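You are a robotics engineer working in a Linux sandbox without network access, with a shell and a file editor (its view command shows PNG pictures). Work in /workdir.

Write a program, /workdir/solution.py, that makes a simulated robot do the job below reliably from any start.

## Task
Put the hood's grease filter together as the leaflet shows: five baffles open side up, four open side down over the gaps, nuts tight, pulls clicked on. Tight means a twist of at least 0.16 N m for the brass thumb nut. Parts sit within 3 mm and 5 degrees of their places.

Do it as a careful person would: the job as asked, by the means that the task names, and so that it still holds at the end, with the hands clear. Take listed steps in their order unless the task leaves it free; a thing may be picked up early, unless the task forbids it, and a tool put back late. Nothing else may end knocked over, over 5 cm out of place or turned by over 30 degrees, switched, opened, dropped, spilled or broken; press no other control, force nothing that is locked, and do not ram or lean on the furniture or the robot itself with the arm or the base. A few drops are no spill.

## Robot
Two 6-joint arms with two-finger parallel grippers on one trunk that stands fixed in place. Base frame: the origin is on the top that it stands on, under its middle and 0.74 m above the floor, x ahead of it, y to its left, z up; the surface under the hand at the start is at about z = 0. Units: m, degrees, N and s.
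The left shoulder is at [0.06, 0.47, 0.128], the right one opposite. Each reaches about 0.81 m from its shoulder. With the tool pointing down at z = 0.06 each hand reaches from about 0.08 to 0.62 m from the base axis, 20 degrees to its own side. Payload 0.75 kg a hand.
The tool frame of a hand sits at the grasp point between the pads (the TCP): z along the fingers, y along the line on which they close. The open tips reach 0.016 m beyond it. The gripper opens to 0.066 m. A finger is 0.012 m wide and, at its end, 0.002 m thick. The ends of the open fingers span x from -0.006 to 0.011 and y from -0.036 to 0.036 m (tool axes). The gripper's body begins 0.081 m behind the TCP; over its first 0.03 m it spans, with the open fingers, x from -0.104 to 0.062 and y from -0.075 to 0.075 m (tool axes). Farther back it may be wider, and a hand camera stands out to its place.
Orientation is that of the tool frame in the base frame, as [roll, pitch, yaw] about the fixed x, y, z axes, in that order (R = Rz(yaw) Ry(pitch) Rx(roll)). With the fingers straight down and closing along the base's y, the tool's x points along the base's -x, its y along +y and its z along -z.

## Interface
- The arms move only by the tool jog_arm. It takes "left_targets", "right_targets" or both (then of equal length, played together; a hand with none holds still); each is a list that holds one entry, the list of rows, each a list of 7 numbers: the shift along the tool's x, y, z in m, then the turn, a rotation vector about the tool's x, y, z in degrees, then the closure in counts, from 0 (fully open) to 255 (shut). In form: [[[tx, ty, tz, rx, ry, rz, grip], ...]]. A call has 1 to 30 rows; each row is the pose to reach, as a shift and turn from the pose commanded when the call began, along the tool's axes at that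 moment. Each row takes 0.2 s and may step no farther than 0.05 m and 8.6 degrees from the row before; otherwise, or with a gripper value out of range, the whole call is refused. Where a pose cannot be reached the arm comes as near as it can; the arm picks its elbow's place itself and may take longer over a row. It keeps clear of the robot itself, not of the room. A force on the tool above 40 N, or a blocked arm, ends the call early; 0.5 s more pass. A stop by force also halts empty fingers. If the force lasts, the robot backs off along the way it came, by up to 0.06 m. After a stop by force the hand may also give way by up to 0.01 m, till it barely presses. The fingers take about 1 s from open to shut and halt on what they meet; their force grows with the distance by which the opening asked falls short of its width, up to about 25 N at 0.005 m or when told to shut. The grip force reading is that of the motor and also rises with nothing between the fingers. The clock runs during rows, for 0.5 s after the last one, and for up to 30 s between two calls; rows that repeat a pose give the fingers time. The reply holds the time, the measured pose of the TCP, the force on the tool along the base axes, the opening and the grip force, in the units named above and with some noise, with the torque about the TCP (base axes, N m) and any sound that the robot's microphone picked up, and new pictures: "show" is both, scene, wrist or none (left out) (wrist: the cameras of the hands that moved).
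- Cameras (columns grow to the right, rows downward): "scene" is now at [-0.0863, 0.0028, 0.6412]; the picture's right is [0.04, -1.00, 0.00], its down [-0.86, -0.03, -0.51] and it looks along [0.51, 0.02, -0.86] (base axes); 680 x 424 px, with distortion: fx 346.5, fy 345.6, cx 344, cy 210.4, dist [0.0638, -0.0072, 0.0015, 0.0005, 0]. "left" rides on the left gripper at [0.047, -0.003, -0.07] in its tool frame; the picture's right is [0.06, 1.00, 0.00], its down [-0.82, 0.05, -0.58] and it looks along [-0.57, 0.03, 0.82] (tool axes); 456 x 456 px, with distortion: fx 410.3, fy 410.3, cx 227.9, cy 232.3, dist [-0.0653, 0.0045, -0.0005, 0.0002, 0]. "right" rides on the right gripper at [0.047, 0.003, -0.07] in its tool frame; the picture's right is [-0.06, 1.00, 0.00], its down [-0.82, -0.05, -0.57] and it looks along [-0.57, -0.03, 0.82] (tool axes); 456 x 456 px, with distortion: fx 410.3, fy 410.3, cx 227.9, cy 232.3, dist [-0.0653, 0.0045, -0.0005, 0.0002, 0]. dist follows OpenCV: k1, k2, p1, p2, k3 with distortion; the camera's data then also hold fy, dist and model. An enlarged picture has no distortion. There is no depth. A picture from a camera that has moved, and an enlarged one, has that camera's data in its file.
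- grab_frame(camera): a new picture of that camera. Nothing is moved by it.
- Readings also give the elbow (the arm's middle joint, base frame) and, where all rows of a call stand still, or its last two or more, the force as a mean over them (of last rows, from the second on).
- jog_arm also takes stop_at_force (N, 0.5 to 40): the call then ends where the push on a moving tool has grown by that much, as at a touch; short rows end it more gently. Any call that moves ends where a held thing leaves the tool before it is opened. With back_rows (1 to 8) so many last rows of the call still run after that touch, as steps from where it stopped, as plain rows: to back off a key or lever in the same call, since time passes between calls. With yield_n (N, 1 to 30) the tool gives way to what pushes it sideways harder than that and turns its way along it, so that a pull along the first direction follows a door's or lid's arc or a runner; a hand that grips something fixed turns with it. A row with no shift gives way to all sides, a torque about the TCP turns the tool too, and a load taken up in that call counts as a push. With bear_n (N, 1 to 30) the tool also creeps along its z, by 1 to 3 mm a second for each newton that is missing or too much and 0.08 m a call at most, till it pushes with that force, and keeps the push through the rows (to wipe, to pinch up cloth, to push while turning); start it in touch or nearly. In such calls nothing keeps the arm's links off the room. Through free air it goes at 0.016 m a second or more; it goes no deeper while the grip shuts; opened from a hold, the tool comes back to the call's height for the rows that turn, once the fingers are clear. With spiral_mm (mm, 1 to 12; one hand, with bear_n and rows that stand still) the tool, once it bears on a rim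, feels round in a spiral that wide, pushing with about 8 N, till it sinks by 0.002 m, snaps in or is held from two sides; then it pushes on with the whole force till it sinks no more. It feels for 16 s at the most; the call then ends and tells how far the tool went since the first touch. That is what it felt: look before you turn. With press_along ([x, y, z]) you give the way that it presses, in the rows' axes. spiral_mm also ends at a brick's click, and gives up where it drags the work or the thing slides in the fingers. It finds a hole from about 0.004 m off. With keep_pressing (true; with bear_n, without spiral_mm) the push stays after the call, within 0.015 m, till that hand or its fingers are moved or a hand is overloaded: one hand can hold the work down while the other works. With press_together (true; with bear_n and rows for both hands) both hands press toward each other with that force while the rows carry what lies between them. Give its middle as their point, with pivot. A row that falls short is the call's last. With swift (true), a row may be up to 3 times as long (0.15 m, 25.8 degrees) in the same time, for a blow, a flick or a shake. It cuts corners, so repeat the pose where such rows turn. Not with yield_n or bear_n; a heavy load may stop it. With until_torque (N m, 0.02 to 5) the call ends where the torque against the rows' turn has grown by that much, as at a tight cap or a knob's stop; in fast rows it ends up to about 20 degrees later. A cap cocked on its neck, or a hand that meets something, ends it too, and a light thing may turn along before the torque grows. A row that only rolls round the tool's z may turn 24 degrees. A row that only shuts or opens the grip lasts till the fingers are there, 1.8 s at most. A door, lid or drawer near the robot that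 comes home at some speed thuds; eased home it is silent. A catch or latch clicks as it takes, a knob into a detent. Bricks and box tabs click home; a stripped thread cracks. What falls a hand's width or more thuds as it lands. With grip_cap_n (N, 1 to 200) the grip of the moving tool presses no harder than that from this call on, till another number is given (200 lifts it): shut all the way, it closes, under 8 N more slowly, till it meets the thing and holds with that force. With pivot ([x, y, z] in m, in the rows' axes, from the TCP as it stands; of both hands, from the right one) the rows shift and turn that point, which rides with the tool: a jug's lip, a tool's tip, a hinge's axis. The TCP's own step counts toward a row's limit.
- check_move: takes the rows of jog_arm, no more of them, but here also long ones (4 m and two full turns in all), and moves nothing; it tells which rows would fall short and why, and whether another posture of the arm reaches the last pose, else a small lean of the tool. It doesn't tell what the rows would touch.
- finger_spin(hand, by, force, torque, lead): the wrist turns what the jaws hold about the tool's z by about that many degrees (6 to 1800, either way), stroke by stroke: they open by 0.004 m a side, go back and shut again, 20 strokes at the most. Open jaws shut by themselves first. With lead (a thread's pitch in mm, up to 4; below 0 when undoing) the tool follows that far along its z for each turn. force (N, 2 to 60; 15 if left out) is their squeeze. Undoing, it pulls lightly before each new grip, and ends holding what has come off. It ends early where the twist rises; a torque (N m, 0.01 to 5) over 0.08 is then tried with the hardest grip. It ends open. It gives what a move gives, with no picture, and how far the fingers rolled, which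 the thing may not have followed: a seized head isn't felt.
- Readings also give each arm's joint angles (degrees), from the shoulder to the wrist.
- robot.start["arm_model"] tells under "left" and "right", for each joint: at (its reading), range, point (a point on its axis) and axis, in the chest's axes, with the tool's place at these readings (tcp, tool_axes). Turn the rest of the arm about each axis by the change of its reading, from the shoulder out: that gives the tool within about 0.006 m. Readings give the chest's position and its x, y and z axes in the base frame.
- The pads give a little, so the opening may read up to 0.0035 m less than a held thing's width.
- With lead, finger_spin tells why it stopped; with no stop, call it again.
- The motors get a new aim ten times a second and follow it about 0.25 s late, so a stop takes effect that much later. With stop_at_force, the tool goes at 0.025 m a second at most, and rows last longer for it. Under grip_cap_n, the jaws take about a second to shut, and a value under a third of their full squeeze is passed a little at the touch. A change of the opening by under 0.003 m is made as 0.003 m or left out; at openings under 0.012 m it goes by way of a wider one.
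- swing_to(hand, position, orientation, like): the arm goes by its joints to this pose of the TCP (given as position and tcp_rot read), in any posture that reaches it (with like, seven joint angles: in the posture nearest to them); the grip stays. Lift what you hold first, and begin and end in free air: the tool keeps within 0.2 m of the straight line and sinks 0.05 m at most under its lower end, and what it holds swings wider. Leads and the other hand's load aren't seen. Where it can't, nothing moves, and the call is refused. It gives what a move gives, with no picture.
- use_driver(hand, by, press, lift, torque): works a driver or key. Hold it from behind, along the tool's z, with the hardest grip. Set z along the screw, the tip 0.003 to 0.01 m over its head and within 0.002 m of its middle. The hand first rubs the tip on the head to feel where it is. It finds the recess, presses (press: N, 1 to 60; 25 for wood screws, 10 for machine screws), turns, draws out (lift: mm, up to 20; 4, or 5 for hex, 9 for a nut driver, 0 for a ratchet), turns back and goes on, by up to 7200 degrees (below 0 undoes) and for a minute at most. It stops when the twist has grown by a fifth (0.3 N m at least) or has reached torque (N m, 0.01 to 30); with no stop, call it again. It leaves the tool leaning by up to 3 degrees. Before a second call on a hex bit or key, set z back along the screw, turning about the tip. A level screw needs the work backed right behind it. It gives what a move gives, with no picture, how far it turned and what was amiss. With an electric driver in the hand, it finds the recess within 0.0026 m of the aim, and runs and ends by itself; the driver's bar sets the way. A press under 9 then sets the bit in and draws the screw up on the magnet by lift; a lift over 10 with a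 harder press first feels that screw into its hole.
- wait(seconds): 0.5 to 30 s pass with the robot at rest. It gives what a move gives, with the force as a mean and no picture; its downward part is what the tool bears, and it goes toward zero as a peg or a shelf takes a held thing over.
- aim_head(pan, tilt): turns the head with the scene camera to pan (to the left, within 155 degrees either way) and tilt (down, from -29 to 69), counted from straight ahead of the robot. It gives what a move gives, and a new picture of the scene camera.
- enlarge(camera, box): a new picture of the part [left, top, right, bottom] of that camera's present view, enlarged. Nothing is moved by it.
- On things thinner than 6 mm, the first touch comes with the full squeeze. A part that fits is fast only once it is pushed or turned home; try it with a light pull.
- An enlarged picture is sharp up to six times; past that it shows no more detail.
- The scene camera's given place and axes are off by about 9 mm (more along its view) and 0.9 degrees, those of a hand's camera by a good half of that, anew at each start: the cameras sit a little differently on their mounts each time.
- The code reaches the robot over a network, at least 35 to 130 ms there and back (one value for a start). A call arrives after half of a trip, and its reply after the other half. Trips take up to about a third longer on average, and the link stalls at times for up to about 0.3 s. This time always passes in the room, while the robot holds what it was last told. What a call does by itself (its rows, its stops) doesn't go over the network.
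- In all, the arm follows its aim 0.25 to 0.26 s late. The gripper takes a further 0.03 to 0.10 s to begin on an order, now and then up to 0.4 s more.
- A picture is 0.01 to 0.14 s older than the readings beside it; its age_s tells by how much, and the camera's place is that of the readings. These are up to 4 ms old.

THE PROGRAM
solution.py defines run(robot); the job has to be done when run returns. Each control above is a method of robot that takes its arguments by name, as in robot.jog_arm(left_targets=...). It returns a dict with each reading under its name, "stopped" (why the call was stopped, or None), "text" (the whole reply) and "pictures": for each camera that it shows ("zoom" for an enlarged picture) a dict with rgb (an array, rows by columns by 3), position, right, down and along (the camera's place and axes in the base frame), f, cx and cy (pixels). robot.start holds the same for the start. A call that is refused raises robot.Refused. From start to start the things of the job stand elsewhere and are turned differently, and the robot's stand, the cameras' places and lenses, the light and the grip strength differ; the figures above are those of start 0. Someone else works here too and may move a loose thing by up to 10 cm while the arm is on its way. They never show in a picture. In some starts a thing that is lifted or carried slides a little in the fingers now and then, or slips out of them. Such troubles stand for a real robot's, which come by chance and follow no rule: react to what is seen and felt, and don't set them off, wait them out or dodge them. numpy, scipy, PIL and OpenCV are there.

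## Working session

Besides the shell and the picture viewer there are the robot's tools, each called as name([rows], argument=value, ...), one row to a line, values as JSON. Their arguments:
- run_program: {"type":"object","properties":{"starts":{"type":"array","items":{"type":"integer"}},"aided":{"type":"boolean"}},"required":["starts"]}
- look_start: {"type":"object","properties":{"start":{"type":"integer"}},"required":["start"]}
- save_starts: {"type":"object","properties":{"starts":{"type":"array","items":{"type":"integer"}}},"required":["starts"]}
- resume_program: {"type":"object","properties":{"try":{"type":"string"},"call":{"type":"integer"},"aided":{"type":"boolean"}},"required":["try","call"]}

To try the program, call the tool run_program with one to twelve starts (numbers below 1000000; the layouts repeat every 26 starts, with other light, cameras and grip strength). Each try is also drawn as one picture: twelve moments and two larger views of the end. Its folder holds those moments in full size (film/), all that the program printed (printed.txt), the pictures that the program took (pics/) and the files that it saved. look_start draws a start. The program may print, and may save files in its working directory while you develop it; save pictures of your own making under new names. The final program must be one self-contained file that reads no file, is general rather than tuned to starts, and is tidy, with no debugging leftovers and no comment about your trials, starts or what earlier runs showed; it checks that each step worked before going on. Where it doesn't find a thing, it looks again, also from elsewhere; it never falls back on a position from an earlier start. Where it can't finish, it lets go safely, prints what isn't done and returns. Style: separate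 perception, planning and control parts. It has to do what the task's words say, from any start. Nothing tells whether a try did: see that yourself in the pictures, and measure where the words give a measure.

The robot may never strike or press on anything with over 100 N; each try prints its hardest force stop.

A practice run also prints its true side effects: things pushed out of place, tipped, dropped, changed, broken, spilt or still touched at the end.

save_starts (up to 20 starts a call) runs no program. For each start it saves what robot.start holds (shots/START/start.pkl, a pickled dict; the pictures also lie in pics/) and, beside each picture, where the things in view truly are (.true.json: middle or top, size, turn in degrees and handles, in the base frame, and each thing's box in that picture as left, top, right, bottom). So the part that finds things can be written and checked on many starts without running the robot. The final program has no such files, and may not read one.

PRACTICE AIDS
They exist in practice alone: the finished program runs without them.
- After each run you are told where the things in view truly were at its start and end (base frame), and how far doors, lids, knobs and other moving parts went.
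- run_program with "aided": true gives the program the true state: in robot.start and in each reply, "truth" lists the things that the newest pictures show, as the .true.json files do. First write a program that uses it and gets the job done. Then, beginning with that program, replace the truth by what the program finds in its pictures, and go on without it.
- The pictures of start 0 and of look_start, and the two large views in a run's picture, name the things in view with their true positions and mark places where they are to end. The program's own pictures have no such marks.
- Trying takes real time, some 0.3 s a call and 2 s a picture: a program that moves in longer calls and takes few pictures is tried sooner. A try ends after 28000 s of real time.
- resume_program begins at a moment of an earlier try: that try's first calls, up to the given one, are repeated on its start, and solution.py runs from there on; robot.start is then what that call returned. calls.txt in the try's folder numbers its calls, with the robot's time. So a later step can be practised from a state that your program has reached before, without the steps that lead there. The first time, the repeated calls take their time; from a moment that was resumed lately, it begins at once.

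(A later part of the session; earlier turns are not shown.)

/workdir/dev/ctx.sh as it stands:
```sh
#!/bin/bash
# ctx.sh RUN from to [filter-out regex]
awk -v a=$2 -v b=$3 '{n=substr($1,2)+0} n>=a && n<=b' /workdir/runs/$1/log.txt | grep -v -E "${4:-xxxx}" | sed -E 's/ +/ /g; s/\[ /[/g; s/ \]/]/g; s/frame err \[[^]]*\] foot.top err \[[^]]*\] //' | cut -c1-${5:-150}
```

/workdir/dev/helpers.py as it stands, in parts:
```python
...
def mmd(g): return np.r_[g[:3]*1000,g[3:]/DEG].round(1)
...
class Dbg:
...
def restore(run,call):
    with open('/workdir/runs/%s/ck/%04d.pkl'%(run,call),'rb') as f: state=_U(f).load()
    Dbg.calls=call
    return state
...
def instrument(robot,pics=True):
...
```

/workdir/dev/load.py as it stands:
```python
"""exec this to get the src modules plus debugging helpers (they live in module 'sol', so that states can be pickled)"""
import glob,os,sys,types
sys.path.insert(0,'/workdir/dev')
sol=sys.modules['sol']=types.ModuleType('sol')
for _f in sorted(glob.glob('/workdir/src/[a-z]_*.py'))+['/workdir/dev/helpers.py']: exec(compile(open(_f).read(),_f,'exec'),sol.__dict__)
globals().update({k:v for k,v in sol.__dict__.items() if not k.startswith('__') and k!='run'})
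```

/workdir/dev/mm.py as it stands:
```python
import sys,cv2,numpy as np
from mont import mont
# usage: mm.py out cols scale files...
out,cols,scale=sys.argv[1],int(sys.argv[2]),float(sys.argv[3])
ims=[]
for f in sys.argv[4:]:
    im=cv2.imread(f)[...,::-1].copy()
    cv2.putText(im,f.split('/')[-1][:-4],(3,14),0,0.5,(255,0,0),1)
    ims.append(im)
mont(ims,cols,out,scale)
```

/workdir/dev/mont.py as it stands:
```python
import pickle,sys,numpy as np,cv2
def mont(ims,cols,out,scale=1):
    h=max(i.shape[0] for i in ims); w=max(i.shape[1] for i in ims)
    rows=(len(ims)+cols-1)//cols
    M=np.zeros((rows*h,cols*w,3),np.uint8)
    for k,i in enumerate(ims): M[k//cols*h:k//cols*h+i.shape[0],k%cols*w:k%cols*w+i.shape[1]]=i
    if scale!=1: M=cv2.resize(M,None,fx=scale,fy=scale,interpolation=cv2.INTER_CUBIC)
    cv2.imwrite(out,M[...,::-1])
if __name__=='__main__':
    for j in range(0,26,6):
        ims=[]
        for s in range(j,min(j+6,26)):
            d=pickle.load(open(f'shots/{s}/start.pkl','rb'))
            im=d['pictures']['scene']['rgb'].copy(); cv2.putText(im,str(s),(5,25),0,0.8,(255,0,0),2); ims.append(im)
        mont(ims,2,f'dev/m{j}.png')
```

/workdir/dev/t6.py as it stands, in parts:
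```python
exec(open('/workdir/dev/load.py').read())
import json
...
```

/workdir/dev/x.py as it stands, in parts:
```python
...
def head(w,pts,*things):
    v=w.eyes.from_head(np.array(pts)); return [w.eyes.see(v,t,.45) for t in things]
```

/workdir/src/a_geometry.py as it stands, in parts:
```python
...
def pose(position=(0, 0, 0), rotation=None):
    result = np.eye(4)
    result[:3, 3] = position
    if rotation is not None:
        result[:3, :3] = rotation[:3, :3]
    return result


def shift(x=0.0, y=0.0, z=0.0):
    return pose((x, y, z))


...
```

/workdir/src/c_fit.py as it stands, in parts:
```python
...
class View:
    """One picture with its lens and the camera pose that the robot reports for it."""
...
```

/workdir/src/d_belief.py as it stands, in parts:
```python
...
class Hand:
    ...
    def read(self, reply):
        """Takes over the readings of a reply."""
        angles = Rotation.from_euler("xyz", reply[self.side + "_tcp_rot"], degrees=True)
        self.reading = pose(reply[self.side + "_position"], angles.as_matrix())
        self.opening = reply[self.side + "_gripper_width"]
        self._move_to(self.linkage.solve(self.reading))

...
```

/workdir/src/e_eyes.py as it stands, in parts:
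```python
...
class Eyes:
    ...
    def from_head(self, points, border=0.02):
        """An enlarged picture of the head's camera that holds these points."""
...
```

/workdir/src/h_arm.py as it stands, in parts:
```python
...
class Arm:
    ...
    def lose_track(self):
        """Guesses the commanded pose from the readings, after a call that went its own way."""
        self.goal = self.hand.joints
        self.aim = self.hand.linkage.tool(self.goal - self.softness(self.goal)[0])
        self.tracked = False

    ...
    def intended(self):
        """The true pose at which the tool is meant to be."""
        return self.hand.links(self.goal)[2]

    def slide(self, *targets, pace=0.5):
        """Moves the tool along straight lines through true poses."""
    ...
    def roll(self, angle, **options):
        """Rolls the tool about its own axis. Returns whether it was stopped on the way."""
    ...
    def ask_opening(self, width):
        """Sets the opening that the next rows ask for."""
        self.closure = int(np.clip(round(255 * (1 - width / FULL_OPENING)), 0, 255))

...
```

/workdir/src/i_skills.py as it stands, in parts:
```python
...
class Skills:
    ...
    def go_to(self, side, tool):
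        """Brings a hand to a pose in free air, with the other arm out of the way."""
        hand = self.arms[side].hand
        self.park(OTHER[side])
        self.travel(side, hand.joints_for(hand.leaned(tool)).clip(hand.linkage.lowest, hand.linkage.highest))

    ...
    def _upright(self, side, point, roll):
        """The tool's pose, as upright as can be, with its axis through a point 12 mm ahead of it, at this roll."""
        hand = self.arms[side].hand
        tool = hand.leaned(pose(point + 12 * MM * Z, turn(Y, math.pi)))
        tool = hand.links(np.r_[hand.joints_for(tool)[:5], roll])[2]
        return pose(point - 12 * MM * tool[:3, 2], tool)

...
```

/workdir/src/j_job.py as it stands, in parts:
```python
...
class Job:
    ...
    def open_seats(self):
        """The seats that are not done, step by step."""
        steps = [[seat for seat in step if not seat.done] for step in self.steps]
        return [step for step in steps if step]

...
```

View /workdir/dev/a.png

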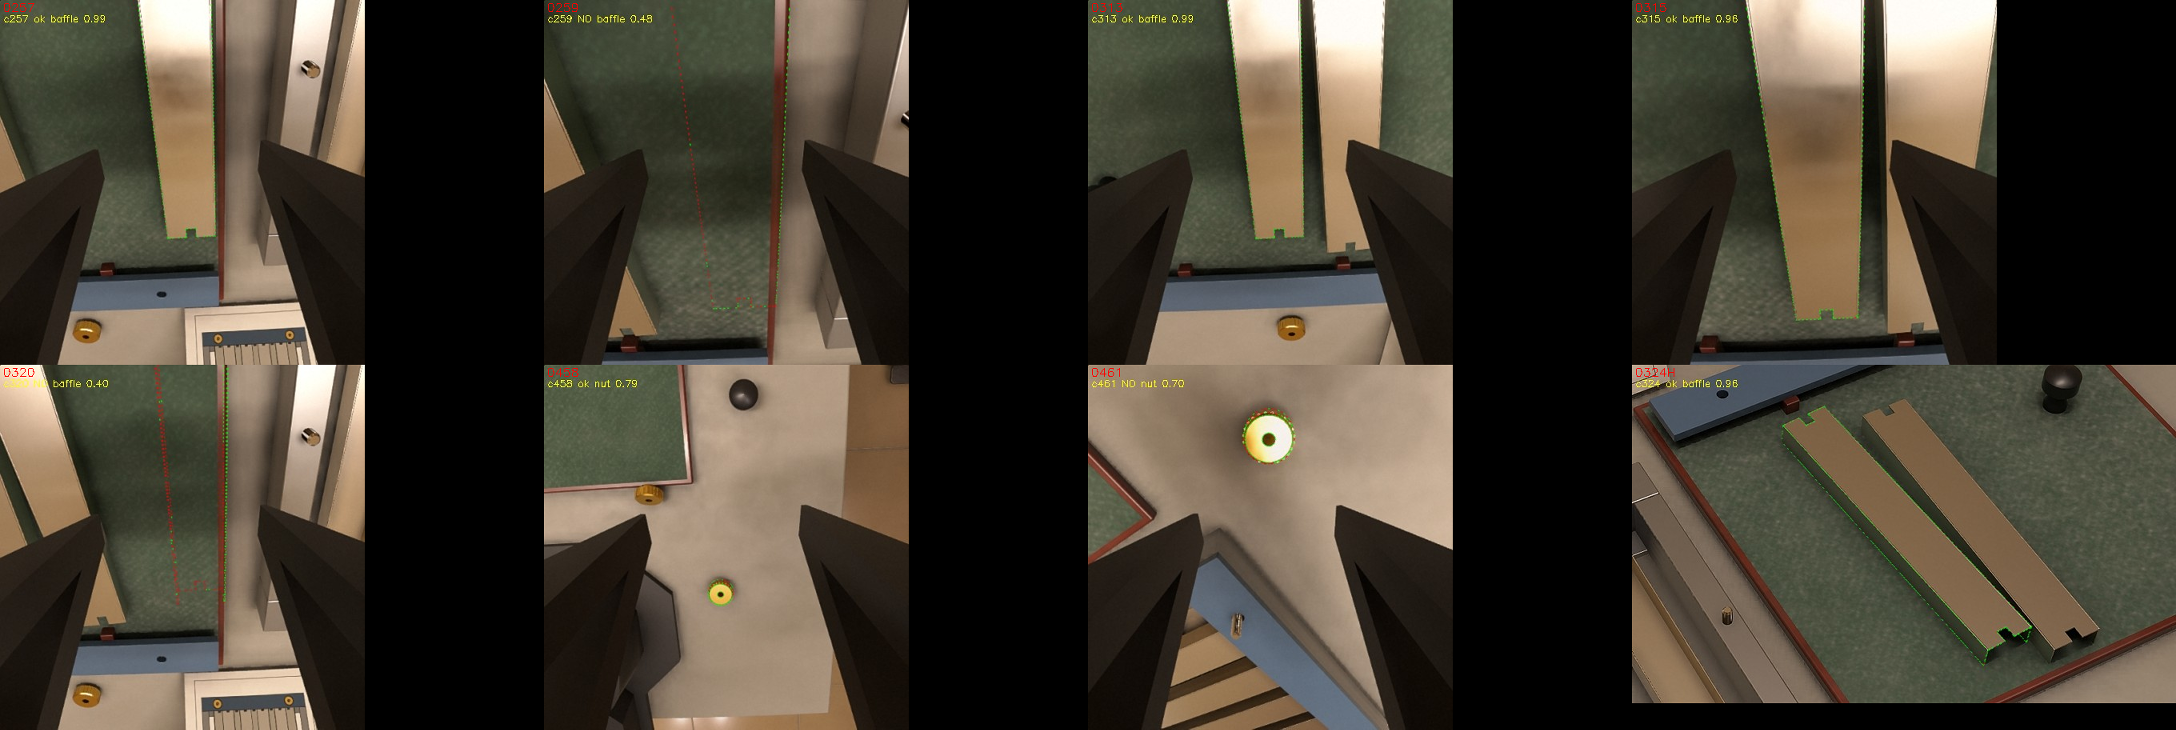

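```bash
cd /workdir; dev/ctx.sh 025_start28 378 392 "dq|frame 0" 130; echo ...;  dev/ctx.sh 025_start28 470 600 "dq|frame 0|open r 36|TEXT" 120 | awk 'NR<200' | grep -v "open r 0 -> 2[2-5]" | head -120
```

```text
[378 496s] slid r 64 [0.7 0. 0. 0.3 0.1 -0.1] [1. -1. 2.]
[379 496s] ok w bar 0.97 ext 36 u 1.0 [0.4 0.6 -0.8 0.1 -0.1 0.] of 0.97/20 0.97/21 (#0)
[380 498s] slid r 36 [0.8 0.1 0.5 0.2 0.1 -0.1] [1. 1. 3.]
[381 499s] open r 0 -> 35.4 [2. 0. 6.] [0.8 -0.8 -1. -0.1 0.1 -0.1]
[382 501s] slid r 102 [0.4 -0.5 -3. -0.4 0.4 -0.1] [1. -0. -6.]
[383 501s] ok w bar 0.87 ext 27 u 1.3 [0.7 -0.2 0.5 0. -0.8 0.1] of 0.87/12 0.87/13 (#0)
[383 501s] TRUTH bar err [-1.4 -0.6 1.1] true rel [163. -328. 88.] yaw -90.0 -89.0 tilt 0
[383 501s] CK real 1137 cpu 79 open [1, 4, 2]
[383 501s] MOVE seat right (208 71 31.1 yaw -89.4 tilt 0.1) held [3.6 0.2 13.4 0. 0.6 -0.1] 0.2s
[384 505s] STOPPED jog_arm stopped in row 16 (right hand): the held thing left the tool; the commanded pose is now the measured on
[384 505s] TEXT jog_arm ['stopped in row 16 (right hand): the held thing left the tool; the commanded pose is now the measured one
[384 505s] SETBACK the right arm stopped: stopped in row 16 (right hand): the held thing left the tool; the commanded pose is now 
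[385 507s] open r 40 -> 40.0 [1. 3. 2.] [-0.2 0.2 -0.1 0.1 0.1 0.]
[386 508s] slid r 167 [-0.7 -0.6 -3.5 -0.2 0.2 0.1] [-6. -8. -2.]
[386 508s] CK real 1151 cpu 79 open [1, 4, 2]
[391 515s] try clamp bar (498 99 18.0 yaw -90.0 tilt 0.0)
[391 515s] NO H bar 0.41 ext 55 u 0.9 [7. -1.1 0.9 0. -0. 0.7] of 0.41/1 (#0)
[392 515s] try clamp bar (391 -48 21.0 yaw -8.0 tilt 0.0)
[392 515s] ok H bar 0.96 ext 55 u 2.2 [-13.2 -0.7 5.1 0.6 -3. 0.2] of 0.96/29 (#0)
[392 515s] PICK clamp bar [-121. 0.] left (378 -47 26.1 yaw 172.2 tilt 3.0) grip [4. -1.5 13.4 7. -0. -0.] 0.2s
...
[470 614s] ok w nut 0.78 ext 96 u 2.2 [1.2 -0. -1.1 -0.2 0.4 0.] of 0.78/34 0.79/38 (#0)
[471 616s] slid r 19 [0.2 -0.1 -0.6 0.1 -0.3 -0.3] [0. 0. 3.]
[473 619s] slid r 104 [-0.4 -0.2 -0.6 -0.1 0.1 -0.5] [1. -0. -3.]
[474 619s] ok w nut 0.89 ext 73 u 1.1 [1. -0.1 -0.4 -0. -0.2 0.] of 0.89/37 0.90/36 (#0)
[474 619s] TRUTH nut err [0.4 -0.3 -0.4] true rel [-106. -511. 92.] yaw 140.0 -89.0 tilt 0
[474 619s] CK real 1368 cpu 91 open [4, 2]
[474 619s] MOVE seat right (210 -29 47.1 yaw 60.6 tilt 0.1) held [3.2 0.1 13.3 0. -0.2 -0.] 0.4s
[476 623s] ok w nut 0.85 ext 71 u 0.6 [0. -0. -0.1 -0.1 -0. 0.] of 0.85/33 0.86/33 (#0)
[476 623s] TRUTH nut err [-0.5 1.7 -0.9] true rel [-121. -103. 93.] yaw -174.0 -89.0 tilt 1
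[477 624s] slid r 76 [-0.6 0.9 1.9 0.4 -0.3 -0.1] [-1. 2. 1.]
[479 624s] ok w nut 0.86 ext 71 u 0.6 [-0. -0. 0. -0.1 0. 0.] of 0.86/34 0.85/33 (#0)
[479 624s] NO H nut 0.00 ext 0 u 0.0 [0. 0. 0. 0. 0. 0.] of 0.00/-0 (#0)
[479 624s] TRUTH nut err [-0.9 2. -0.4] true rel [-120. -102. 63.] yaw -174.0 -89.0 tilt 1
[479 624s] misfit 1.8 2.0 [-1.1 1.4 2. 0.3 -0.3 -0.1]
[480 626s] slid r 73 [-0.5 -2.1 -1.1 -0.5 0.3 -0.] [-2. -6. -2.]
[481 626s] ok w nut 0.87 ext 72 u 0.4 [-0. -0. -0. -0.1 -0. 0.] of 0.87/35 0.87/36 (#0)
[481 626s] TRUTH nut err [-1. 1.4 -1.4] true rel [-120. -105. 61.] yaw -174.0 -89.0 tilt 1
[481 626s] misfit 2.6 -1.0 [-1.2 -2.2 -1. -0.6 0.2 -0.1]
[482 628s] slid r 75 [0.8 1.5 0.9 0.3 -0. 0.1] [-1. -0. -1.]
[483 628s] ok w nut 0.82 ext 71 u 0.4 [-0. -0. 0. -0.1 0. 0.] of 0.82/31 0.83/32 (#0)
[483 628s] TRUTH nut err [-0.8 1.1 -0.4] true rel [-119. -101. 62.] yaw -174.0 -89.0 tilt 1
[483 628s] misfit 1.5 1.0 [0. 1.5 1. 0.2 -0.1 0.1]
[484 629s] slid r 72 [0.7 -1. -1.9 -0.1 -0.1 -0.1] [0. 4. -2.]
[485 629s] ok w nut 0.85 ext 72 u 0.3 [-0. -0. 0. -0.1 0. 0.] of 0.85/34 0.86/35 (#0)
[485 629s] TRUTH nut err [-0.6 1.5 -0.4] true rel [-119. -104. 59.] yaw -174.0 -89.0 tilt 1
[485 629s] misfit 1.2 -2.0 [0.3 -1.2 -2. -0.2 -0.1 0.]
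[486 631s] slid r 60 [1. 1. 0.8 0.2 0.1 0.] [1. 1. 1.]
[487 631s] ok w nut 0.83 ext 72 u 0.2 [0. -0. -0. -0. -0. 0.] of 0.83/33 0.84/35 (#0)
[487 631s] TRUTH nut err [-0.7 1. -0.5] true rel [-119. -101. 47.] yaw -174.0 -89.0 tilt 1
[487 631s] misfit 1.3 0.9 [0.2 1.3 0.9 0.3 0.1 0.1]
[487 631s] misfit 1.3 0.9 [0.2 1.3 0.9 0.3 0.1 0.1]
[488 633s] open r 33 -> 32.5 [0. 0. 1.] [0.9 0.8 0.1 0.2 0.1 0.]
[489 634s] slid r 104 [1.1 0. -1.1 -0.1 -0.1 0.1] [0. -0. -3.]
[491 634s] ok w nut 0.68 ext 96 u 1.0 [0.4 0.1 -0.4 0. 0.1 0.] of 0.68/28 0.75/34 (#0)
[491 634s] ok H nut 0.85 ext 39 u 0.5 [0.1 -0.1 0. 0. -0. 0.] of 0.85/18 0.85/18 (#0)
[491 634s] misfit 0.4 -0.3 [0.1 0.4 -0.3 -0. 0. 0.]
[491 634s] TRUTH nut err [-0.9 -0.3 0.1] true rel [-119. -101. 47.] yaw -175.0 -89.0 tilt 0
[491 634s] CK real 1401 cpu 93 open [4, 2]
[491 634s] UPRIGHT right [-168. 168.]
[495 643s] slid r 78 [2.1 0.2 2.5 0.3 -0.2 -0.2] [0. 1. 2.]
[498 645s] slid r 56 [1.1 0.4 0. 0.2 -0.1 -0.1] [1. 1. 2.]
[500 651s] roll 102 twist 0.02 
[504 660s] STOPPED jog_arm stopped in row 10 (right hand): the torque grew by the amount asked; the commanded pose is no
[504 660s] roll 38 twist -0.06 STOP
[515 675s] tightened 0.05 friction 0.03
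[519 685s] roll 102 twist 0.04 
[523 690s] slid r 60 [1.4 3. 4.6 0.8 -0.1 0.6] [-0. -3. 1.]
[525 696s] roll 102 twist 0.05 
[529 706s] roll 102 twist 0.04 
[533 716s] roll 102 twist 0.04 
[537 721s] slid r 64 [1.6 3.6 8.2 1.4 -0.2 0.4] [-2. -6. -0.]
[539 727s] roll 102 twist 0.03 
[543 737s] STOPPED jog_arm stopped in row 12 (right hand): the torque grew by the amount asked; the commanded pose is no
[543 737s] roll 100 twist -0.14 STOP
[548 743s] tightened 0.29 friction 0.04
[550 745s] slid r 112 [0.4 3.1 6.6 0.8 -0.2 0.9] [-0. -0. -4.]
[552 745s] ok w nut 0.74 ext 93 u 0.4 [-0.1 -0.1 -0.2 -0. 0. -0.] of 0.74/33 0.62/20 (#0)
[552 745s] ok H nut 0.85 ext 71 u 0.5 [0. 0.1 0.1 0. -0. -0.] of 0.85/33 0.84/32 (#0)
[552 745s] misfit 0.2 -0.1 [-0.1 -0.1 -0.1 0. 0. -0.]
[552 745s] TRUTH nut err [-1.2 -0.5 0.6] true rel [-121. -98. 40.] yaw 164.0 -91.0 tilt 0
[552 745s] CK real 1632 cpu 95 open [3, 2]
[552 745s] PICK thumb nut [121. -100.] right (293 -461 6.5 yaw 0.0 tilt 0.7) grip [2.3 0. 13.9 -0. -7.5 0.] 0.6s
[555 750s] try thumb nut (293 -461 6.5 yaw 0.0 tilt 0.7)
[555 750s] ok w nut 0.84 ext 87 u 1.1 [0.7 -1.8 -0.8 0.1 0.1 0.] of 0.84/40 0.58/17 (#0)
[556 752s] slid r 49 [1.9 0.2 1.2 0.3 -0.1 -0.] [1. 0. 2.]
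[557 752s] ok w nut 0.85 ext 97 u 1.9 [1. 0.8 -0.2 -0.2 0. 0.] of 0.85/43 0.85/45 (#0)
[558 754s] slid r 20 [0.7 -0.6 0.4 0.1 -0.1 -0.] [0. 0. 5.]
[560 757s] slid r 104 [0.5 -0.5 -0.9 -0.2 0.2 0.1] [1. 1. -3.]
[561 757s] ok w nut 0.91 ext 79 u 0.9 [0.2 -0.2 0.6 0.3 -0.1 -0.1] of 0.91/41 0.91/41 (#0)
[561 757s] TRUTH nut err [-314.8 -211.7 83.6] true rel [278. -327. 7.] yaw 144.0 -91.0 tilt 0
[561 757s] CK real 1659 cpu 96 open [3, 2]
[561 757s] MOVE seat right (451 -25 46.7 yaw 44.2 tilt 0.1) held [2.8 0.3 13.8 -0.3 -7.5 0.1] 0.4s
[563 761s] ok w nut 0.90 ext 81 u 0.5 [0. -0. -0. 0.1 0. -0.1] of 0.90/42 0.92/42 (#0)
[563 761s] TRUTH nut err [239.9 -2.7 47.5] true rel [-121. -98. 40.] yaw 164.0 -91.0 tilt 0
[564 763s] slid r 69 [-0.6 0.8 -5.1 -0.4 0.1 -0.] [9. 11. 0.]
[566 763s] ok w nut 0.87 ext 80 u 0.7 [-0.1 -0. 0.1 0.1 0.1 -0.] of 0.87/38 0.86/37 (#0)
[566 763s] ok H nut 0.99 ext 31 u 0.3 [-0.1 -0. 0. 0. 0. -0.] of 0.99/19 0.99/22 (#0)
[566 763s] TRUTH nut err [240.1 -2.5 14.8] true rel [-121. -98. 40.] yaw 164.0 -91.0 tilt 0
[566 763s] misfit 1.3 -5.5 [-0.7 1.1 -5.5 -0.4 0.1 -0.1]
[567 765s] slid r 74 [-1.2 0.4 -0.3 -0. 0.1 -0.1] [10. 11. 1.]
[568 765s] ok w nut 0.89 ext 81 u 0.5 [-0.1 -0. 0.1 0. 0.1 -0.1] of 0.89/41 0.88/40 (#0)
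[568 765s] TRUTH nut err [238.6 -3.3 19.3] true rel [-121. -98. 40.] yaw 164.0 -91.0 tilt 0
[568 765s] misfit 2.4 -0.9 [-2.3 0.1 -0.9 -0.2 0.3 -0.2]
[569 767s] slid r 78 [1.5 2. 4.4 0.6 -0.5 -0.2] [-5. -6. -2.]
[570 767s] ok w nut 0.84 ext 81 u 0.3 [-0. 0. 0. 0. 0. -0.1] of 0.84/37 0.85/37 (#0)
[570 767s] TRUTH nut err [242.1 -1.1 24.8] true rel [-121. -98. 40.] yaw 164.0 -91.0 tilt 0
[570 767s] misfit 2.7 4.6 [1.2 2.3 4.6 0.6 -0.4 -0.3]
[571 768s] slid r 73 [-0.7 -1.3 -1.3 -0.2 0.2 0.2] [2. 1. 2.]
[572 768s] ok w nut 0.88 ext 82 u 0.3 [-0. -0. 0. 0. 0. -0.] of 0.88/41 0.85/38 (#0)
[572 768s] TRUTH nut err [240. -4.7 19.1] true rel [-121. -98. 40.] yaw 164.0 -91.0 tilt 0
[572 768s] misfit 1.6 -1.2 [-0.9 -1.3 -1.2 -0.3 0.2 0.1]
[573 770s] slid r 60 [0.4 0.1 1.6 0.1 0. -0.1] [-2. -2. 1.]
[574 770s] ok w nut 0.88 ext 82 u 0.4 [-0. 0. 0. 0. 0. -0.1] of 0.88/40 0.89/39 (#0)
[574 770s] TRUTH nut err [240.8 -2.9 6.8] true rel [-121. -98. 40.] yaw 164.0 -91.0 tilt 0
[574 770s] misfit 0.6 1.6 [-0. 0.6 1.6 0.1 0.1 -0.2]
[574 770s] misfit 0.6 1.6 [-0. 0.6 1.6 0.1 0.1 -0.2]
[575 772s] open r 33 -> 32.8 [1. 3. 3.] [0.9 -0.1 1.3 0.1 -0.1 -0.1]
[576 773s] slid r 103 [0.7 -1.5 -1.7 -0.1 0. -0.1] [-7. -8. -2.]
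[578 773s] ok w nut 0.82 ext 94 u 0.6 [0.1 -0. -0.3 0.1 0.1 -0.] of 0.82/41 0.82/41 (#0)
[578 773s] ok H nut 0.95 ext 77 u 0.6 [-0.1 -0.1 -2.4 1.7 1.4 0.3] of 0.84/33 0.95/43 (#1)
[578 773s] misfit 0.2 -2.6 [0.1 -0.1 -2.7 0.2 2.2 0.3]
[578 773s] TRUTH nut err [240.8 -3.5 6.8] true rel [-121. -98. 40.] yaw 164.0 -91.0 tilt 0
[578 773s] CK real 1708 cpu 100 open [3, 2]
[578 773s] UPRIGHT right [-168. 168.]
[582 782s] slid r 76 [1.6 -0.3 0.9 0.1 -0.1 -0.] [-6. -8. -1.]
[585 784s] slid r 56 [2.2 0.6 0.4 0.2 -0.3 0.] [-8. -9. -2.]
[587 787s] STOPPED jog_arm stopped in row 5 (right hand): the torque grew by the amount asked; the commanded pose is now
[587 787s] roll -87 twist -0.23 STOP
[589 789s] tightened 0.36 friction 0.04
[591 792s] STOPPED jog_arm stopped in row 5 (right hand): the force on the tool passed its limit at 40 N (the readings a
[591 792s] SETBACK the right arm stopped: stopped in row 5 (right hand): the force on the tool passed its limit at 40 N 
[592 794s] slid r 54 [-2.5 -1.2 -51.1 -0.5 0.4 -0.5] [17. 20. -17.]
[592 794s] CK real 1769 cpu 100 open [3, 2]
[592 794s] UPRIGHT right [-168. 168.]
[593 795s] STOPPED swing_to stopped (right hand): the force on the tool passed its limit at 40 N (the readings are from 
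[596 800s] slid r 53 [14.8 1.7 -22.1 0.6 -0.7 -2.3] [16. 15. 28.]
[599 802s] slid r 53 [14.6 1.9 -2.2 1.7 -1.5 -2.1] [17. 14. 32.]
[600 803s] open r 0 -> 20.6 [16. 16. 30.] [9.5 6.4 -1.7 1.4 -1.9 -0.3]
[600 803s] SETBACK the thumb nut isn't on its stud
```

```bash
cd /workdir/dev; ls ../runs/025_start28/film ../runs/025_start38/film | tr '\n' ' '; R=../runs/025_start28/fits; ls $R | tail -12 | tr '\n' ' '; python3 mm.py a.png 4 0.8 $R/0578.jpg $R/0578H.jpg $R/0584.jpg $R/0595.jpg $R/0598.jpg ../runs/025_start28/film/11*.png; sed -n '583,601p' ../runs/025_start28/calls.txt | cut -c1-200
```

```text
../runs/025_start28/film: 00_0s.png 01_40s.png 02_66s.png 03_93s.png 04_132s.png 05_190s.png 06_267s.png 07_372s.png 08_515s.png 09_601s.png 10_706s.png 11_806s.png  ../runs/025_start38/film: 00_0s.png 01_36s.png 02_68s.png 03_100s.png 04_138s.png 05_215s.png 06_300s.png 07_461s.png 08_543s.png 09_637s.png 10_771s.png 11_888s.png 0568.jpg 0570.jpg 0572.jpg 0574.jpg 0578.jpg 0578H.jpg 0581.jpg 0583.jpg 0584.jpg 0595.jpg 0597.jpg 0598.jpg 583 781.8 s grab_frame
584 782.1 s grab_frame
585 783.8 s jog_arm
586 784.8 s jog_arm
587 786.8 s jog_arm
588 788.2 s jog_arm
589 789.4 s jog_arm
590 790.3 s jog_arm
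591 791.9 s jog_arm
592 793.5 s jog_arm
593 794.8 s swing_to
594 798.2 s jog_arm
595 798.3 s grab_frame
596 799.8 s jog_arm
597 799.9 s grab_frame
598 800.2 s grab_frame
599 801.7 s jog_arm
600 803.1 s jog_arm
601 804.0 s jog_arm
```

```bash
cd /workdir/dev; R=../runs/025_start28/fits; python3 mm.py a.png 3 0.9 $R/0578H.jpg $R/0584.jpg $R/0595.jpg  ../runs/025_start28/film/11*.png ../runs/025_start38/film/10*.png ../runs/025_start38/film/11*.png; python3 -c "
import cv2;print(cv2.imread('a.png').shape)"
```

```text
(821, 1836, 3)
```

View /workdir/dev/a.png

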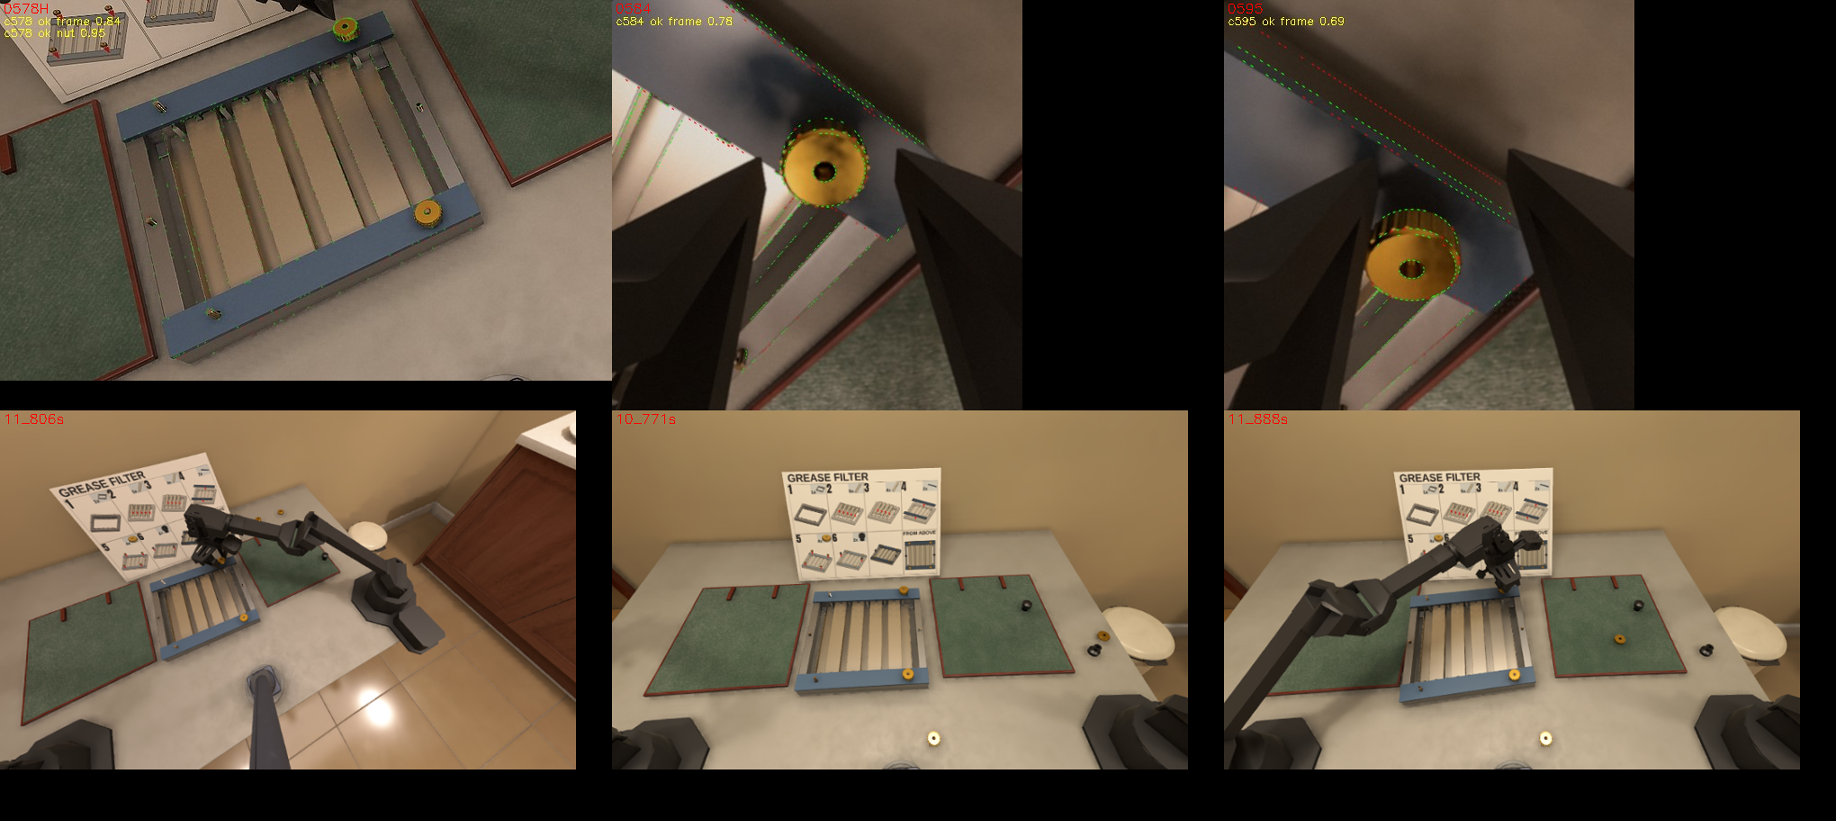

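```bash
cd /workdir/dev; grep -h "thing leaflet" ../runs/025_*/log.txt; grep -h "leaflet 0" ../runs/025_*/log.txt | cut -c1-100; python3 - <<'E'
import json,glob
for s in (0,1,2,4,9,10,11,12):
    T={}
    for c in ['scene','left','right']:
        for t in json.load(open(f'../shots/{s}/pics/000_{c}.true.json'))['things']:
            if 'leaf' in t['name'] or 'frame' in t['name'] or 'instr' in t['name'] or 'card' in t['name']: T[t['name']]=t
    print(s,[(n,t['centre'],t.get('size'),t['yaw'],t['tilt'],t.get('foot_top_z')) for n,t in T.items()])
E
cd ..; dev/ctx.sh 025_start38 530 566 "dq|frame 0|open r 36|TEXT" 120| head -50
```

```text
[72 104s]   thing leaflet (547 72 0.1 yaw -0.1 tilt 3.0)
[62 66s]   thing leaflet (543 -131 0.1 yaw -0.4 tilt 2.7)
[63 66s]   thing leaflet (540 67 -0.1 yaw -0.3 tilt 1.8)
[67 63s]   thing leaflet (494 -30 -0.1 yaw -0.2 tilt 2.1)
[60 64s]   thing leaflet (547 -131 -0.2 yaw 0.4 tilt 0.7)
[120 138s]   thing leaflet (553 66 0.4 yaw 0.2 tilt 4.0)
[70 102s]   thing leaflet (550 67 0.1 yaw -0.1 tilt 3.7)
[73 106s]   thing leaflet (549 71 0.0 yaw -0.4 tilt 3.6)
[8 13s]     ok H leaflet 0.56 ext 47 u 2.3 [16.1 -0.6  1.4 -0.   2.8  0.3] of 0.56/5 (#0)
[8 10s]     ok H leaflet 0.62 ext 47 u 2.3 [14.4  2.1  1.2  0.2  2.7 -0.7] of 0.62/7 (#0)
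[7 10s]     ok H leaflet 0.58 ext 47 u 1.7 [15.1  2.4  0.1 -0.   1.8  0.7] of 0.58/7 (#0)
[7 7s]     ok H leaflet 0.56 ext 46 u 1.5 [4.8 6.1 0.1 0.  2.  0. ] of 0.56/7 (#0)
[7 7s]     ok H leaflet 0.60 ext 47 u 1.9 [21.5 -6.5  0.   0.   1.2 -0.4] of 0.60/7 (#0)
[47 38s]     ok H leaflet 0.65 ext 47 u 3.5 [25.5 -2.3  1.  -0.   3.7  0.3] of 0.65/4 (#0)
[9 14s]     ok H leaflet 0.59 ext 47 u 2.8 [15.8 -1.7  2.3 -0.   3.4  0.5] of 0.59/4 (#0)
[10 13s]     ok H leaflet 0.58 ext 47 u 2.7 [16.1  0.3  1.8 -0.   3.3  0.2] of 0.58/4 (#0)
0 [('filter frame', [0.37, 0.07, 0.025], [0.288, 0.272, 0.049], -90.0, 0, [0.0, 0.049])]
1 [('filter frame', [0.37, -0.13, 0.025], [0.288, 0.272, 0.049], -90.0, 0, [0.0, 0.049])]
2 [('filter frame', [0.37, 0.07, 0.025], [0.288, 0.272, 0.049], -90.0, 0, [0.0, 0.049])]
4 [('filter frame', [0.33, -0.037, 0.025], [0.288, 0.272, 0.049], -88.0, 0, [0.0, 0.049])]
9 [('filter frame', [0.37, -0.13, 0.025], [0.288, 0.272, 0.049], -90.0, 0, [0.0, 0.049])]
10 [('filter frame', [0.37, 0.07, 0.025], [0.288, 0.272, 0.049], -90.0, 0, [0.0, 0.049])]
11 [('filter frame', [0.37, 0.07, 0.025], [0.288, 0.272, 0.049], -90.0, 0, [0.0, 0.049])]
12 [('filter frame', [0.37, 0.07, 0.025], [0.288, 0.272, 0.049], -90.0, 0, [0.0, 0.049])]
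[533 704s] slid r 79 [-0.2 1.1 4.1 0.5 -0.5 -0.] [-6. -5. -1.]
[536 706s] slid r 56 [-0.9 0.3 0.6 -0.2 0.1 -0.2] [2. 2. 1.]
[537 706s] open r 0 -> 23.1 [3. 3. 4.] [-1.2 0.8 0.2 -0.2 0.1 -0.1]
[538 711s] roll 102 twist 0.01 
[541 717s] open r 0 -> 22.9 [3. 3. 2.] [-0.8 1. -4.1 -0.4 0.2 -0.1]
[542 718s] STOPPED jog_arm stopped in row 3 (right hand): the torque grew by the amount asked; the commanded pose is now
[542 718s] roll -148 twist -0.00 STOP
[553 733s] tightened 0.04 friction 0.03
[556 737s] open r 0 -> 23.4 [6. 7. -1.] [0.8 1.5 3.4 0.3 -0.3 0.9]
[557 741s] roll 102 twist 0.02 
[561 746s] slid r 66 [0.8 0.5 10.3 0.5 -0.6 0.6] [9. 11. -0.]
[562 747s] open r 0 -> 22.9 [3. 4. -1.] [-0.3 1.3 10.4 0.5 -0.6 0.8]
[563 752s] roll 102 twist 0.02 
[566 757s] open r 0 -> 0.0 [5. 6. 2.] [1.4 2.1 18.8 1. -1. 0.6]
[566 757s] SETBACK the thumb nut isn't on its stud
```

```bash
cd /workdir; for s in 35 38 28; do echo == $s; grep -E "open . 0 -> (2[0-5]|0)|roll |tightened|UPRIGHT" runs/025_start$s/log.txt | awk '/UPRIGHT/{p=1} p' | sed -E 's/ +/ /g; s/\[ /[/g; s/ \]/]/g; s/open r 0 ->//' | awk '{ if ($3=="roll"||$3=="tightened") printf " | %s %s %s %s %s", $3,$4,$5,$6,$7; else printf "\n%s",$0}' | cut -c1-150; echo; done
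```

```text
== 35

[445 596s] UPRIGHT right [-168. 168.]
[453 608s]  24.6 [1. 1. 8.] [-0.2 -0.7 -0.4 0.1 0. 0.3] | roll 102 twist 0.01 
[457 617s]  24.6 [-0. 2. -0.] [-0.8 -1.6 -2. -0.1 0.2 0.2] | roll 102 twist 0.02 
[461 626s]  24.6 [0. -1. 0.] [-0.1 -2.1 -2.6 -0.3 0.1 0.] | roll 102 twist -0.00 
[467 637s]  24.6 [1. 1. 0.] [-0.9 -1.9 -2.4 -0.3 0.3 0.1] | roll 81 twist -0.07 STOP | tightened 0.12 friction 0.01 
[482 661s]  24.2 [-1. -0. -0.] [-0.4 1.5 0.1 0.3 0. 0.5] | roll -108 twist -0.07 STOP | tightened 0.11 friction 0.01 
[497 682s]  23.2 [-4. 1. -0.] [-3.4 2.7 1.3 0.3 0.1 0.7] | roll 102 twist 0.02 
[503 693s]  23.0 [1. -0. -2.] [2.1 2.3 4.1 0.8 -0.3 0.1] | roll -106 twist 0.00 STOP | tightened 0.08 friction 0.02 
[518 715s]  23.2 [-1. -0. -1.] [-1.4 3.3 4.1 1. -0.1 0.7] | roll 102 twist 0.07 
[522 725s]  23.0 [-2. 0. 1.] [-0.8 2.5 3.7 0.8 -0.2 0.5] | roll 87 twist -0.12 STOP | tightened 0.25 friction 0.02 
[537 747s]  24.4 [0. 1. 4.] [-0.8 0.3 -0.3 -0.2 0.2 0.1]
[550 761s] UPRIGHT right [-168. 168.]
[558 774s]  24.6 [-3. -2. 4.] [-0.4 -0.8 -0.5 -0.1 0.3 0.1] | roll 102 twist 0.01 
[562 783s]  24.6 [-2. -1. 3.] [-2.2 -1.6 -3.5 -0.2 0.6 -0.1] | roll 102 twist 0.03 
[566 792s]  24.6 [-1. -1. 2.] [-1.6 -1.6 -3.9 -0.2 0.5 0.] | roll 3 twist -0.11 STOP | tightened 0.13 friction 0.03 
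[583 816s]  23.6 [6. 4. 0.] [1. -0.2 2.3 0.1 -0.2 0.7] | roll 102 twist 0.05 
[587 827s]  23.6 [3. 0. 0.] [0.3 -0.8 3.2 -0. -0.3 0.6] | roll 102 twist 0.04 
[591 836s]  23.6 [2. 2. 0.] [-0. -0.7 3.8 0. -0.3 0.7] | roll 102 twist 0.07 
[597 847s]  23.4 [-0. -0. 0.] [0.6 -0.2 4.3 0.2 -0.5 0.6] | roll 102 twist 0.02 
[601 858s]  23.2 [1. 1. -0.] [1.4 0.7 5.7 0.3 -0.7 0.7] | roll 102 twist 0.03 
[605 868s]  23.2 [1. 1. 0.] [1.5 0.9 6.4 0.3 -0.8 0.8] | roll -130 twist -0.14 STOP | tightened 0.34 friction 0.04 

== 38

[441 555s] UPRIGHT right [-168. 168.]
[449 568s]  23.1 [-1. -3. 4.] [-0.6 0.9 -1.2 -0.2 0. 0.] | roll 102 twist -0.01 
[453 577s]  22.9 [2. 3. 3.] [-0.2 1.1 -2.7 -0.2 -0.3 -0.2] | roll -111 twist -0.02 STOP | tightened 0.05 friction 0.02 
[468 597s]  22.9 [1. 1. -1.] [3.4 1.8 3.1 0.2 -0.2 0.4] | roll 102 twist 0.08 
[474 609s]  23.1 [1. 4. -0.] [0.8 3. 4.7 0.7 -0.2 0.5] | roll 102 twist 0.02 
[478 619s]  23.1 [2. 5. 0.] [0.6 2.8 4.7 0.8 -0.2 0.6] | roll 102 twist 0.05 
[482 628s]  23.1 [-0. 1. 0.] [0.5 2.6 4.9 0.7 -0.3 0.3] | roll 102 twist 0.03 
[488 640s]  23.1 [0. 1. 1.] [1.1 4.2 8. 1.1 -0.4 0.3] | roll 102 twist 0.03 
[492 649s]  23.1 [-1. -2. -0.] [0.2 5.5 8.6 1.1 -0.4 0.5] | roll 102 twist 0.03 
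[496 658s]  22.9 [-1. -2. 0.] [0.3 5.4 8.1 1.1 -0.3 0.4] | roll -25 twist -0.09 STOP | tightened 0.29 friction 0.03 
[512 678s]  24.4 [0. -1. 7.] [0.6 -0.3 -0.7 -0.1 -0.2 -0.2]
[529 694s] UPRIGHT right [-168. 168.]
[537 706s]  23.1 [3. 3. 4.] [-1.2 0.8 0.2 -0.2 0.1 -0.1] | roll 102 twist 0.01 
[541 717s]  22.9 [3. 3. 2.] [-0.8 1. -4.1 -0.4 0.2 -0.1] | roll -148 twist -0.00 STOP | tightened 0.04 friction 0.03 
[556 737s]  23.4 [6. 7. -1.] [0.8 1.5 3.4 0.3 -0.3 0.9] | roll 102 twist 0.02 
[562 747s]  22.9 [3. 4. -1.] [-0.3 1.3 10.4 0.5 -0.6 0.8] | roll 102 twist 0.02 
[566 757s]  0.0 [5. 6. 2.] [1.4 2.1 18.8 1. -1. 0.6]
[580 780s]  24.2 [-1. -4. 9.] [-0.3 -5.7 -0.3 -0.3 0.3 -0.6]
[659 880s] open l 0 -> 23.9 [-1. 1. 1.] [0.1 -2.5 2.8 -0.6 -0.4 -0.1]

== 28

[491 634s] UPRIGHT right [-168. 168.]
[499 646s]  24.2 [-0. 0. 6.] [0.5 0.5 -0.5 0.2 -0.2 -0.1] | roll 102 twist 0.02 
[503 656s]  24.2 [-1. -2. 1.] [0.4 0. -2.6 -0.1 0.1 -0.3] | roll 38 twist -0.06 STOP | tightened 0.05 friction 0.03 
[518 680s]  23.3 [0. 2. -3.] [0.5 3.1 2.2 0.5 0.1 1.] | roll 102 twist 0.04 
[524 692s]  23.2 [-2. -7. -0.] [2.3 3.5 5.2 0.9 -0. 0.3] | roll 102 twist 0.05 
[528 701s]  23.2 [-2. -4. 1.] [0.6 4.9 5.5 1. -0.2 0.4] | roll 102 twist 0.04 
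[532 711s]  23.2 [-2. -3. -1.] [0.9 5.3 5.3 1. -0.2 0.6] | roll 102 twist 0.04 
[538 722s]  23.2 [-2. -6. 0.] [2. 3.6 8.3 1.3 -0.3 0.4] | roll 102 twist 0.03 
[542 732s]  23.2 [-2. -5. 0.] [1. 4.2 7.7 0.8 -0.4 0.6] | roll 100 twist -0.14 STOP | tightened 0.29 friction 0.04 
[559 755s]  25.0 [-3. -4. 9.] [0.6 -5. 0.1 -0.4 -0.1 -0.2]
[578 773s] UPRIGHT right [-168. 168.]
[586 785s]  24.7 [7. 7. 6.] [1.8 1.5 -2.1 0.3 -0.2 0.1] | roll -87 twist -0.23 STOP | tightened 0.36 friction 0.04 
[592 794s] UPRIGHT right [-168. 168.]
[600 803s]  20.6 [16. 16. 30.] [9.5 6.4 -1.7 1.4 -1.9 -0.3]
```

```bash
cd /workdir; dev/ctx.sh 025_start28 579 593 "frame 0" 330; dev/ctx.sh 025_start38 655 666 "frame 0" 200
```

```text
[582 782s] slid r 76 [1.6 -0.3 0.9 0.1 -0.1 -0.] [-6. -8. -1.]
[583 782s] dq r [-0.12 -0.49 0.81 -0.09 -0.43 -0.15] bias [0.14 -0.05 0. 0. -0.08 0.08]
[585 784s] slid r 56 [2.2 0.6 0.4 0.2 -0.3 0.] [-8. -9. -2.]
[586 785s] open r 0 -> 24.7 [7. 7. 6.] [1.8 1.5 -2.1 0.3 -0.2 0.1]
[587 787s] STOPPED jog_arm stopped in row 5 (right hand): the torque grew by the amount asked; the commanded pose is now the measured one
[587 787s] TEXT jog_arm ['stopped in row 5 (right hand): the torque grew by the amount asked; the commanded pose is now the measured one']
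[587 787s] roll -87 twist -0.23 STOP
[589 789s] tightened 0.36 friction 0.04
[590 790s] open r 36 -> 35.6 [-7. -6. -13.] [0.3 -0.7 -0.6 -0. 0.3 1.3]
[591 792s] STOPPED jog_arm stopped in row 5 (right hand): the force on the tool passed its limit at 40 N (the readings are from after the stop); the commanded pose is now the measured one
[591 792s] TEXT jog_arm ['stops so far: 1, the hardest at 40 N', 'stopped in row 5 (right hand): the force on the tool passed its limit at 40 N (the readings are from after the stop); the commanded pose is now the measured one']
[591 792s] SETBACK the right arm stopped: stopped in row 5 (right hand): the force on the tool passed its limit at 40 N (the readings are from after the stop); the commanded pose is now the measured one
[592 794s] TEXT jog_arm ['stops so far: 1, the hardest at 40 N']
[592 794s] slid r 54 [-2.5 -1.2 -51.1 -0.5 0.4 -0.5] [17. 20. -17.]
[592 794s] CK real 1769 cpu 100 open [3, 2]
[592 794s] UPRIGHT right [-168. 168.]
[593 795s] STOPPED swing_to stopped (right hand): the force on the tool passed its limit at 40 N (the readings are from after the stop); the commanded pose is now the measured one
[655 875s] try thumb nut (453 -27 43.2 yaw -75.0 tilt 2.0)
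[655 875s] ok w nut 0.89 ext 89 u 0.8 [0.2 0.1 -2.6 0.9 -0.5 -0.] of 0.89/45 0.62/14 (#0)
[656 877s] slid l 87 [-0.1 -2.7 5. -0.8 -0.3 0.4] [-0. -0. 2.]
[657 877s] ok w nut 0.86 ext 96 u 0.5 [0.1 -0.3 0.2 0.1 0.2 0.] of 0.86/46 0.89/49 (#0)
[657 877s] dq l [-0.11 -0.42 0.07 -0.03 -0.46 -0.45] bias [-0.03 0.32 -0.07 0.13 0.07 0.16]
[658 878s] slid l 58 [0.4 -1.6 2.5 -0.4 -0.4 -0.1] [-8. 8. -1.]
[659 880s] open l 0 -> 23.9 [-1. 1. 1.] [0.1 -2.5 2.8 -0.6 -0.4 -0.1]
[660 881s] slid l 78 [-2.6 3.2 -27.3 1.6 1.4 0.1] [12. -15. -13.]
[661 881s] ok w nut 0.91 ext 72 u 2.2 [-1. 0.1 0.1 -0.1 -1.9 -0.1] of 0.91/35 0.90/37 (#0)
[661 881s] TRUTH nut err [237.6 6.9 19.4] true rel [-120. -101. 32.] yaw -164.0 -90.0 tilt 4
[661 881s] CK real 2148 cpu 107 open [3, 2]
[661 881s] MOVE seat left (454 173 46.8 yaw -30.4 tilt 0.1) held [3.8 -0.1 16.4 0.1 -13.6 0.] 0.4s
[662 883s] STOPPED jog_arm stopped in row 4 (left hand): the force on the tool passed its limit at 40 N (the readings are from after the stop); the commanded pose is now the measured one
[662 883s] TEXT jog_arm ['stops so far: 1, the hardest at 40 N', 'stopped in row 4 (left hand): the force on the tool passed its limit at 40 N (the readings are from after the stop); the commanded pos
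[662 883s] SETBACK the left arm stopped: stopped in row 4 (left hand): the force on the tool passed its limit at 40 N (the readings are from after the stop); the commanded pose is now the measured one
[663 885s] TEXT jog_arm ['stops so far: 1, the hardest at 40 N']
[663 885s] slid l 74 [-2.6 -0.4 -30.7 1. 0.8 -0.7] [6. -6. -14.]
[663 885s] CK real 2167 cpu 108 open [3, 2]
[663 885s] MOVE seat left (454 173 46.8 yaw -30.4 tilt 0.1) held [3.8 -0.1 16.4 0.1 -13.6 0.] 0.4s
[665 887s] STOPPED jog_arm stopped in row 3 (left hand): the force on the tool passed its limit at 40 N (the readings are from after the stop); the commanded pose is now the measured one
[665 887s] TEXT jog_arm ['stops so far: 2, the hardest at 40 N', 'stopped in row 3 (left hand): the force on the tool passed its limit at 40 N (the readings are from after the stop); the commanded pos
[665 887s] SETBACK the left arm stopped: stopped in row 3 (left hand): the force on the tool passed its limit at 40 N (the readings are from after the stop); the commanded pose is now the measured one
[666 888s] TEXT jog_arm ['stops so far: 2, the hardest at 40 N']
[666 888s] slid l 70 [-1.5 1.3 -34.7 0.5 0.4 -0.3] [19. -21. -12.]
[666 888s] CK real 2184 cpu 108 open [3, 2]
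[666 888s] HALT
```

```bash
cd /workdir; cat > solution.py <<'E'
exec(open('/workdir/dev/load.py').read())
def run(robot):
    instrument(robot)
    job=restore('025_start28',578); Dbg.calls=0
    s=job.skills; link=s.link; link.reply=robot.start
    for h in job.bench.hands.values(): h.read(robot.start)
    for a in s.arms.values(): a.lose_track(); a.closure=0
    job.eyes.wide=View(robot.start['pictures']['scene']); job.eyes.head.nominal=job.eyes.wide.reported
    seat=[q for q in job.open_seats()[0] if q.thing][0]
    c=(s.frame.pose()@seat.place)[:3,3]+3*MM*Z
    arm=s.arms['right']; arm.ask_opening(0.036); first=-168*DEG
    s.go_to('right',s._upright('right',c+0.045*Z,first))
    arm.slide(s._upright('right',c,first),pace=0.2)
    def rep(tag):
        r=link.reply; print(tag,'q',(arm.hand.joints/DEG).round(1),'dq',((arm.hand.joints-arm.goal)/DEG).round(2),'dx',mmd(gap(arm.intended(),arm.hand.pose())),'F',r['right_force'],'T',r['right_ft_torque'])
    rep('there')
    pts=c+box((-0.14,0.14),(-0.14,0.14),(0,0.25))
    job.eyes.from_head(pts,0.0)
    for k in range(14):
        st=arm.roll(24*DEG); rep('roll %s'%st)
        if k in(1,2,3,4,8): job.eyes.from_head(pts,0.0)
    arm.slide(shift(z=0.06)@arm.intended()); rep('up')
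E
```

```text
(no output)
```

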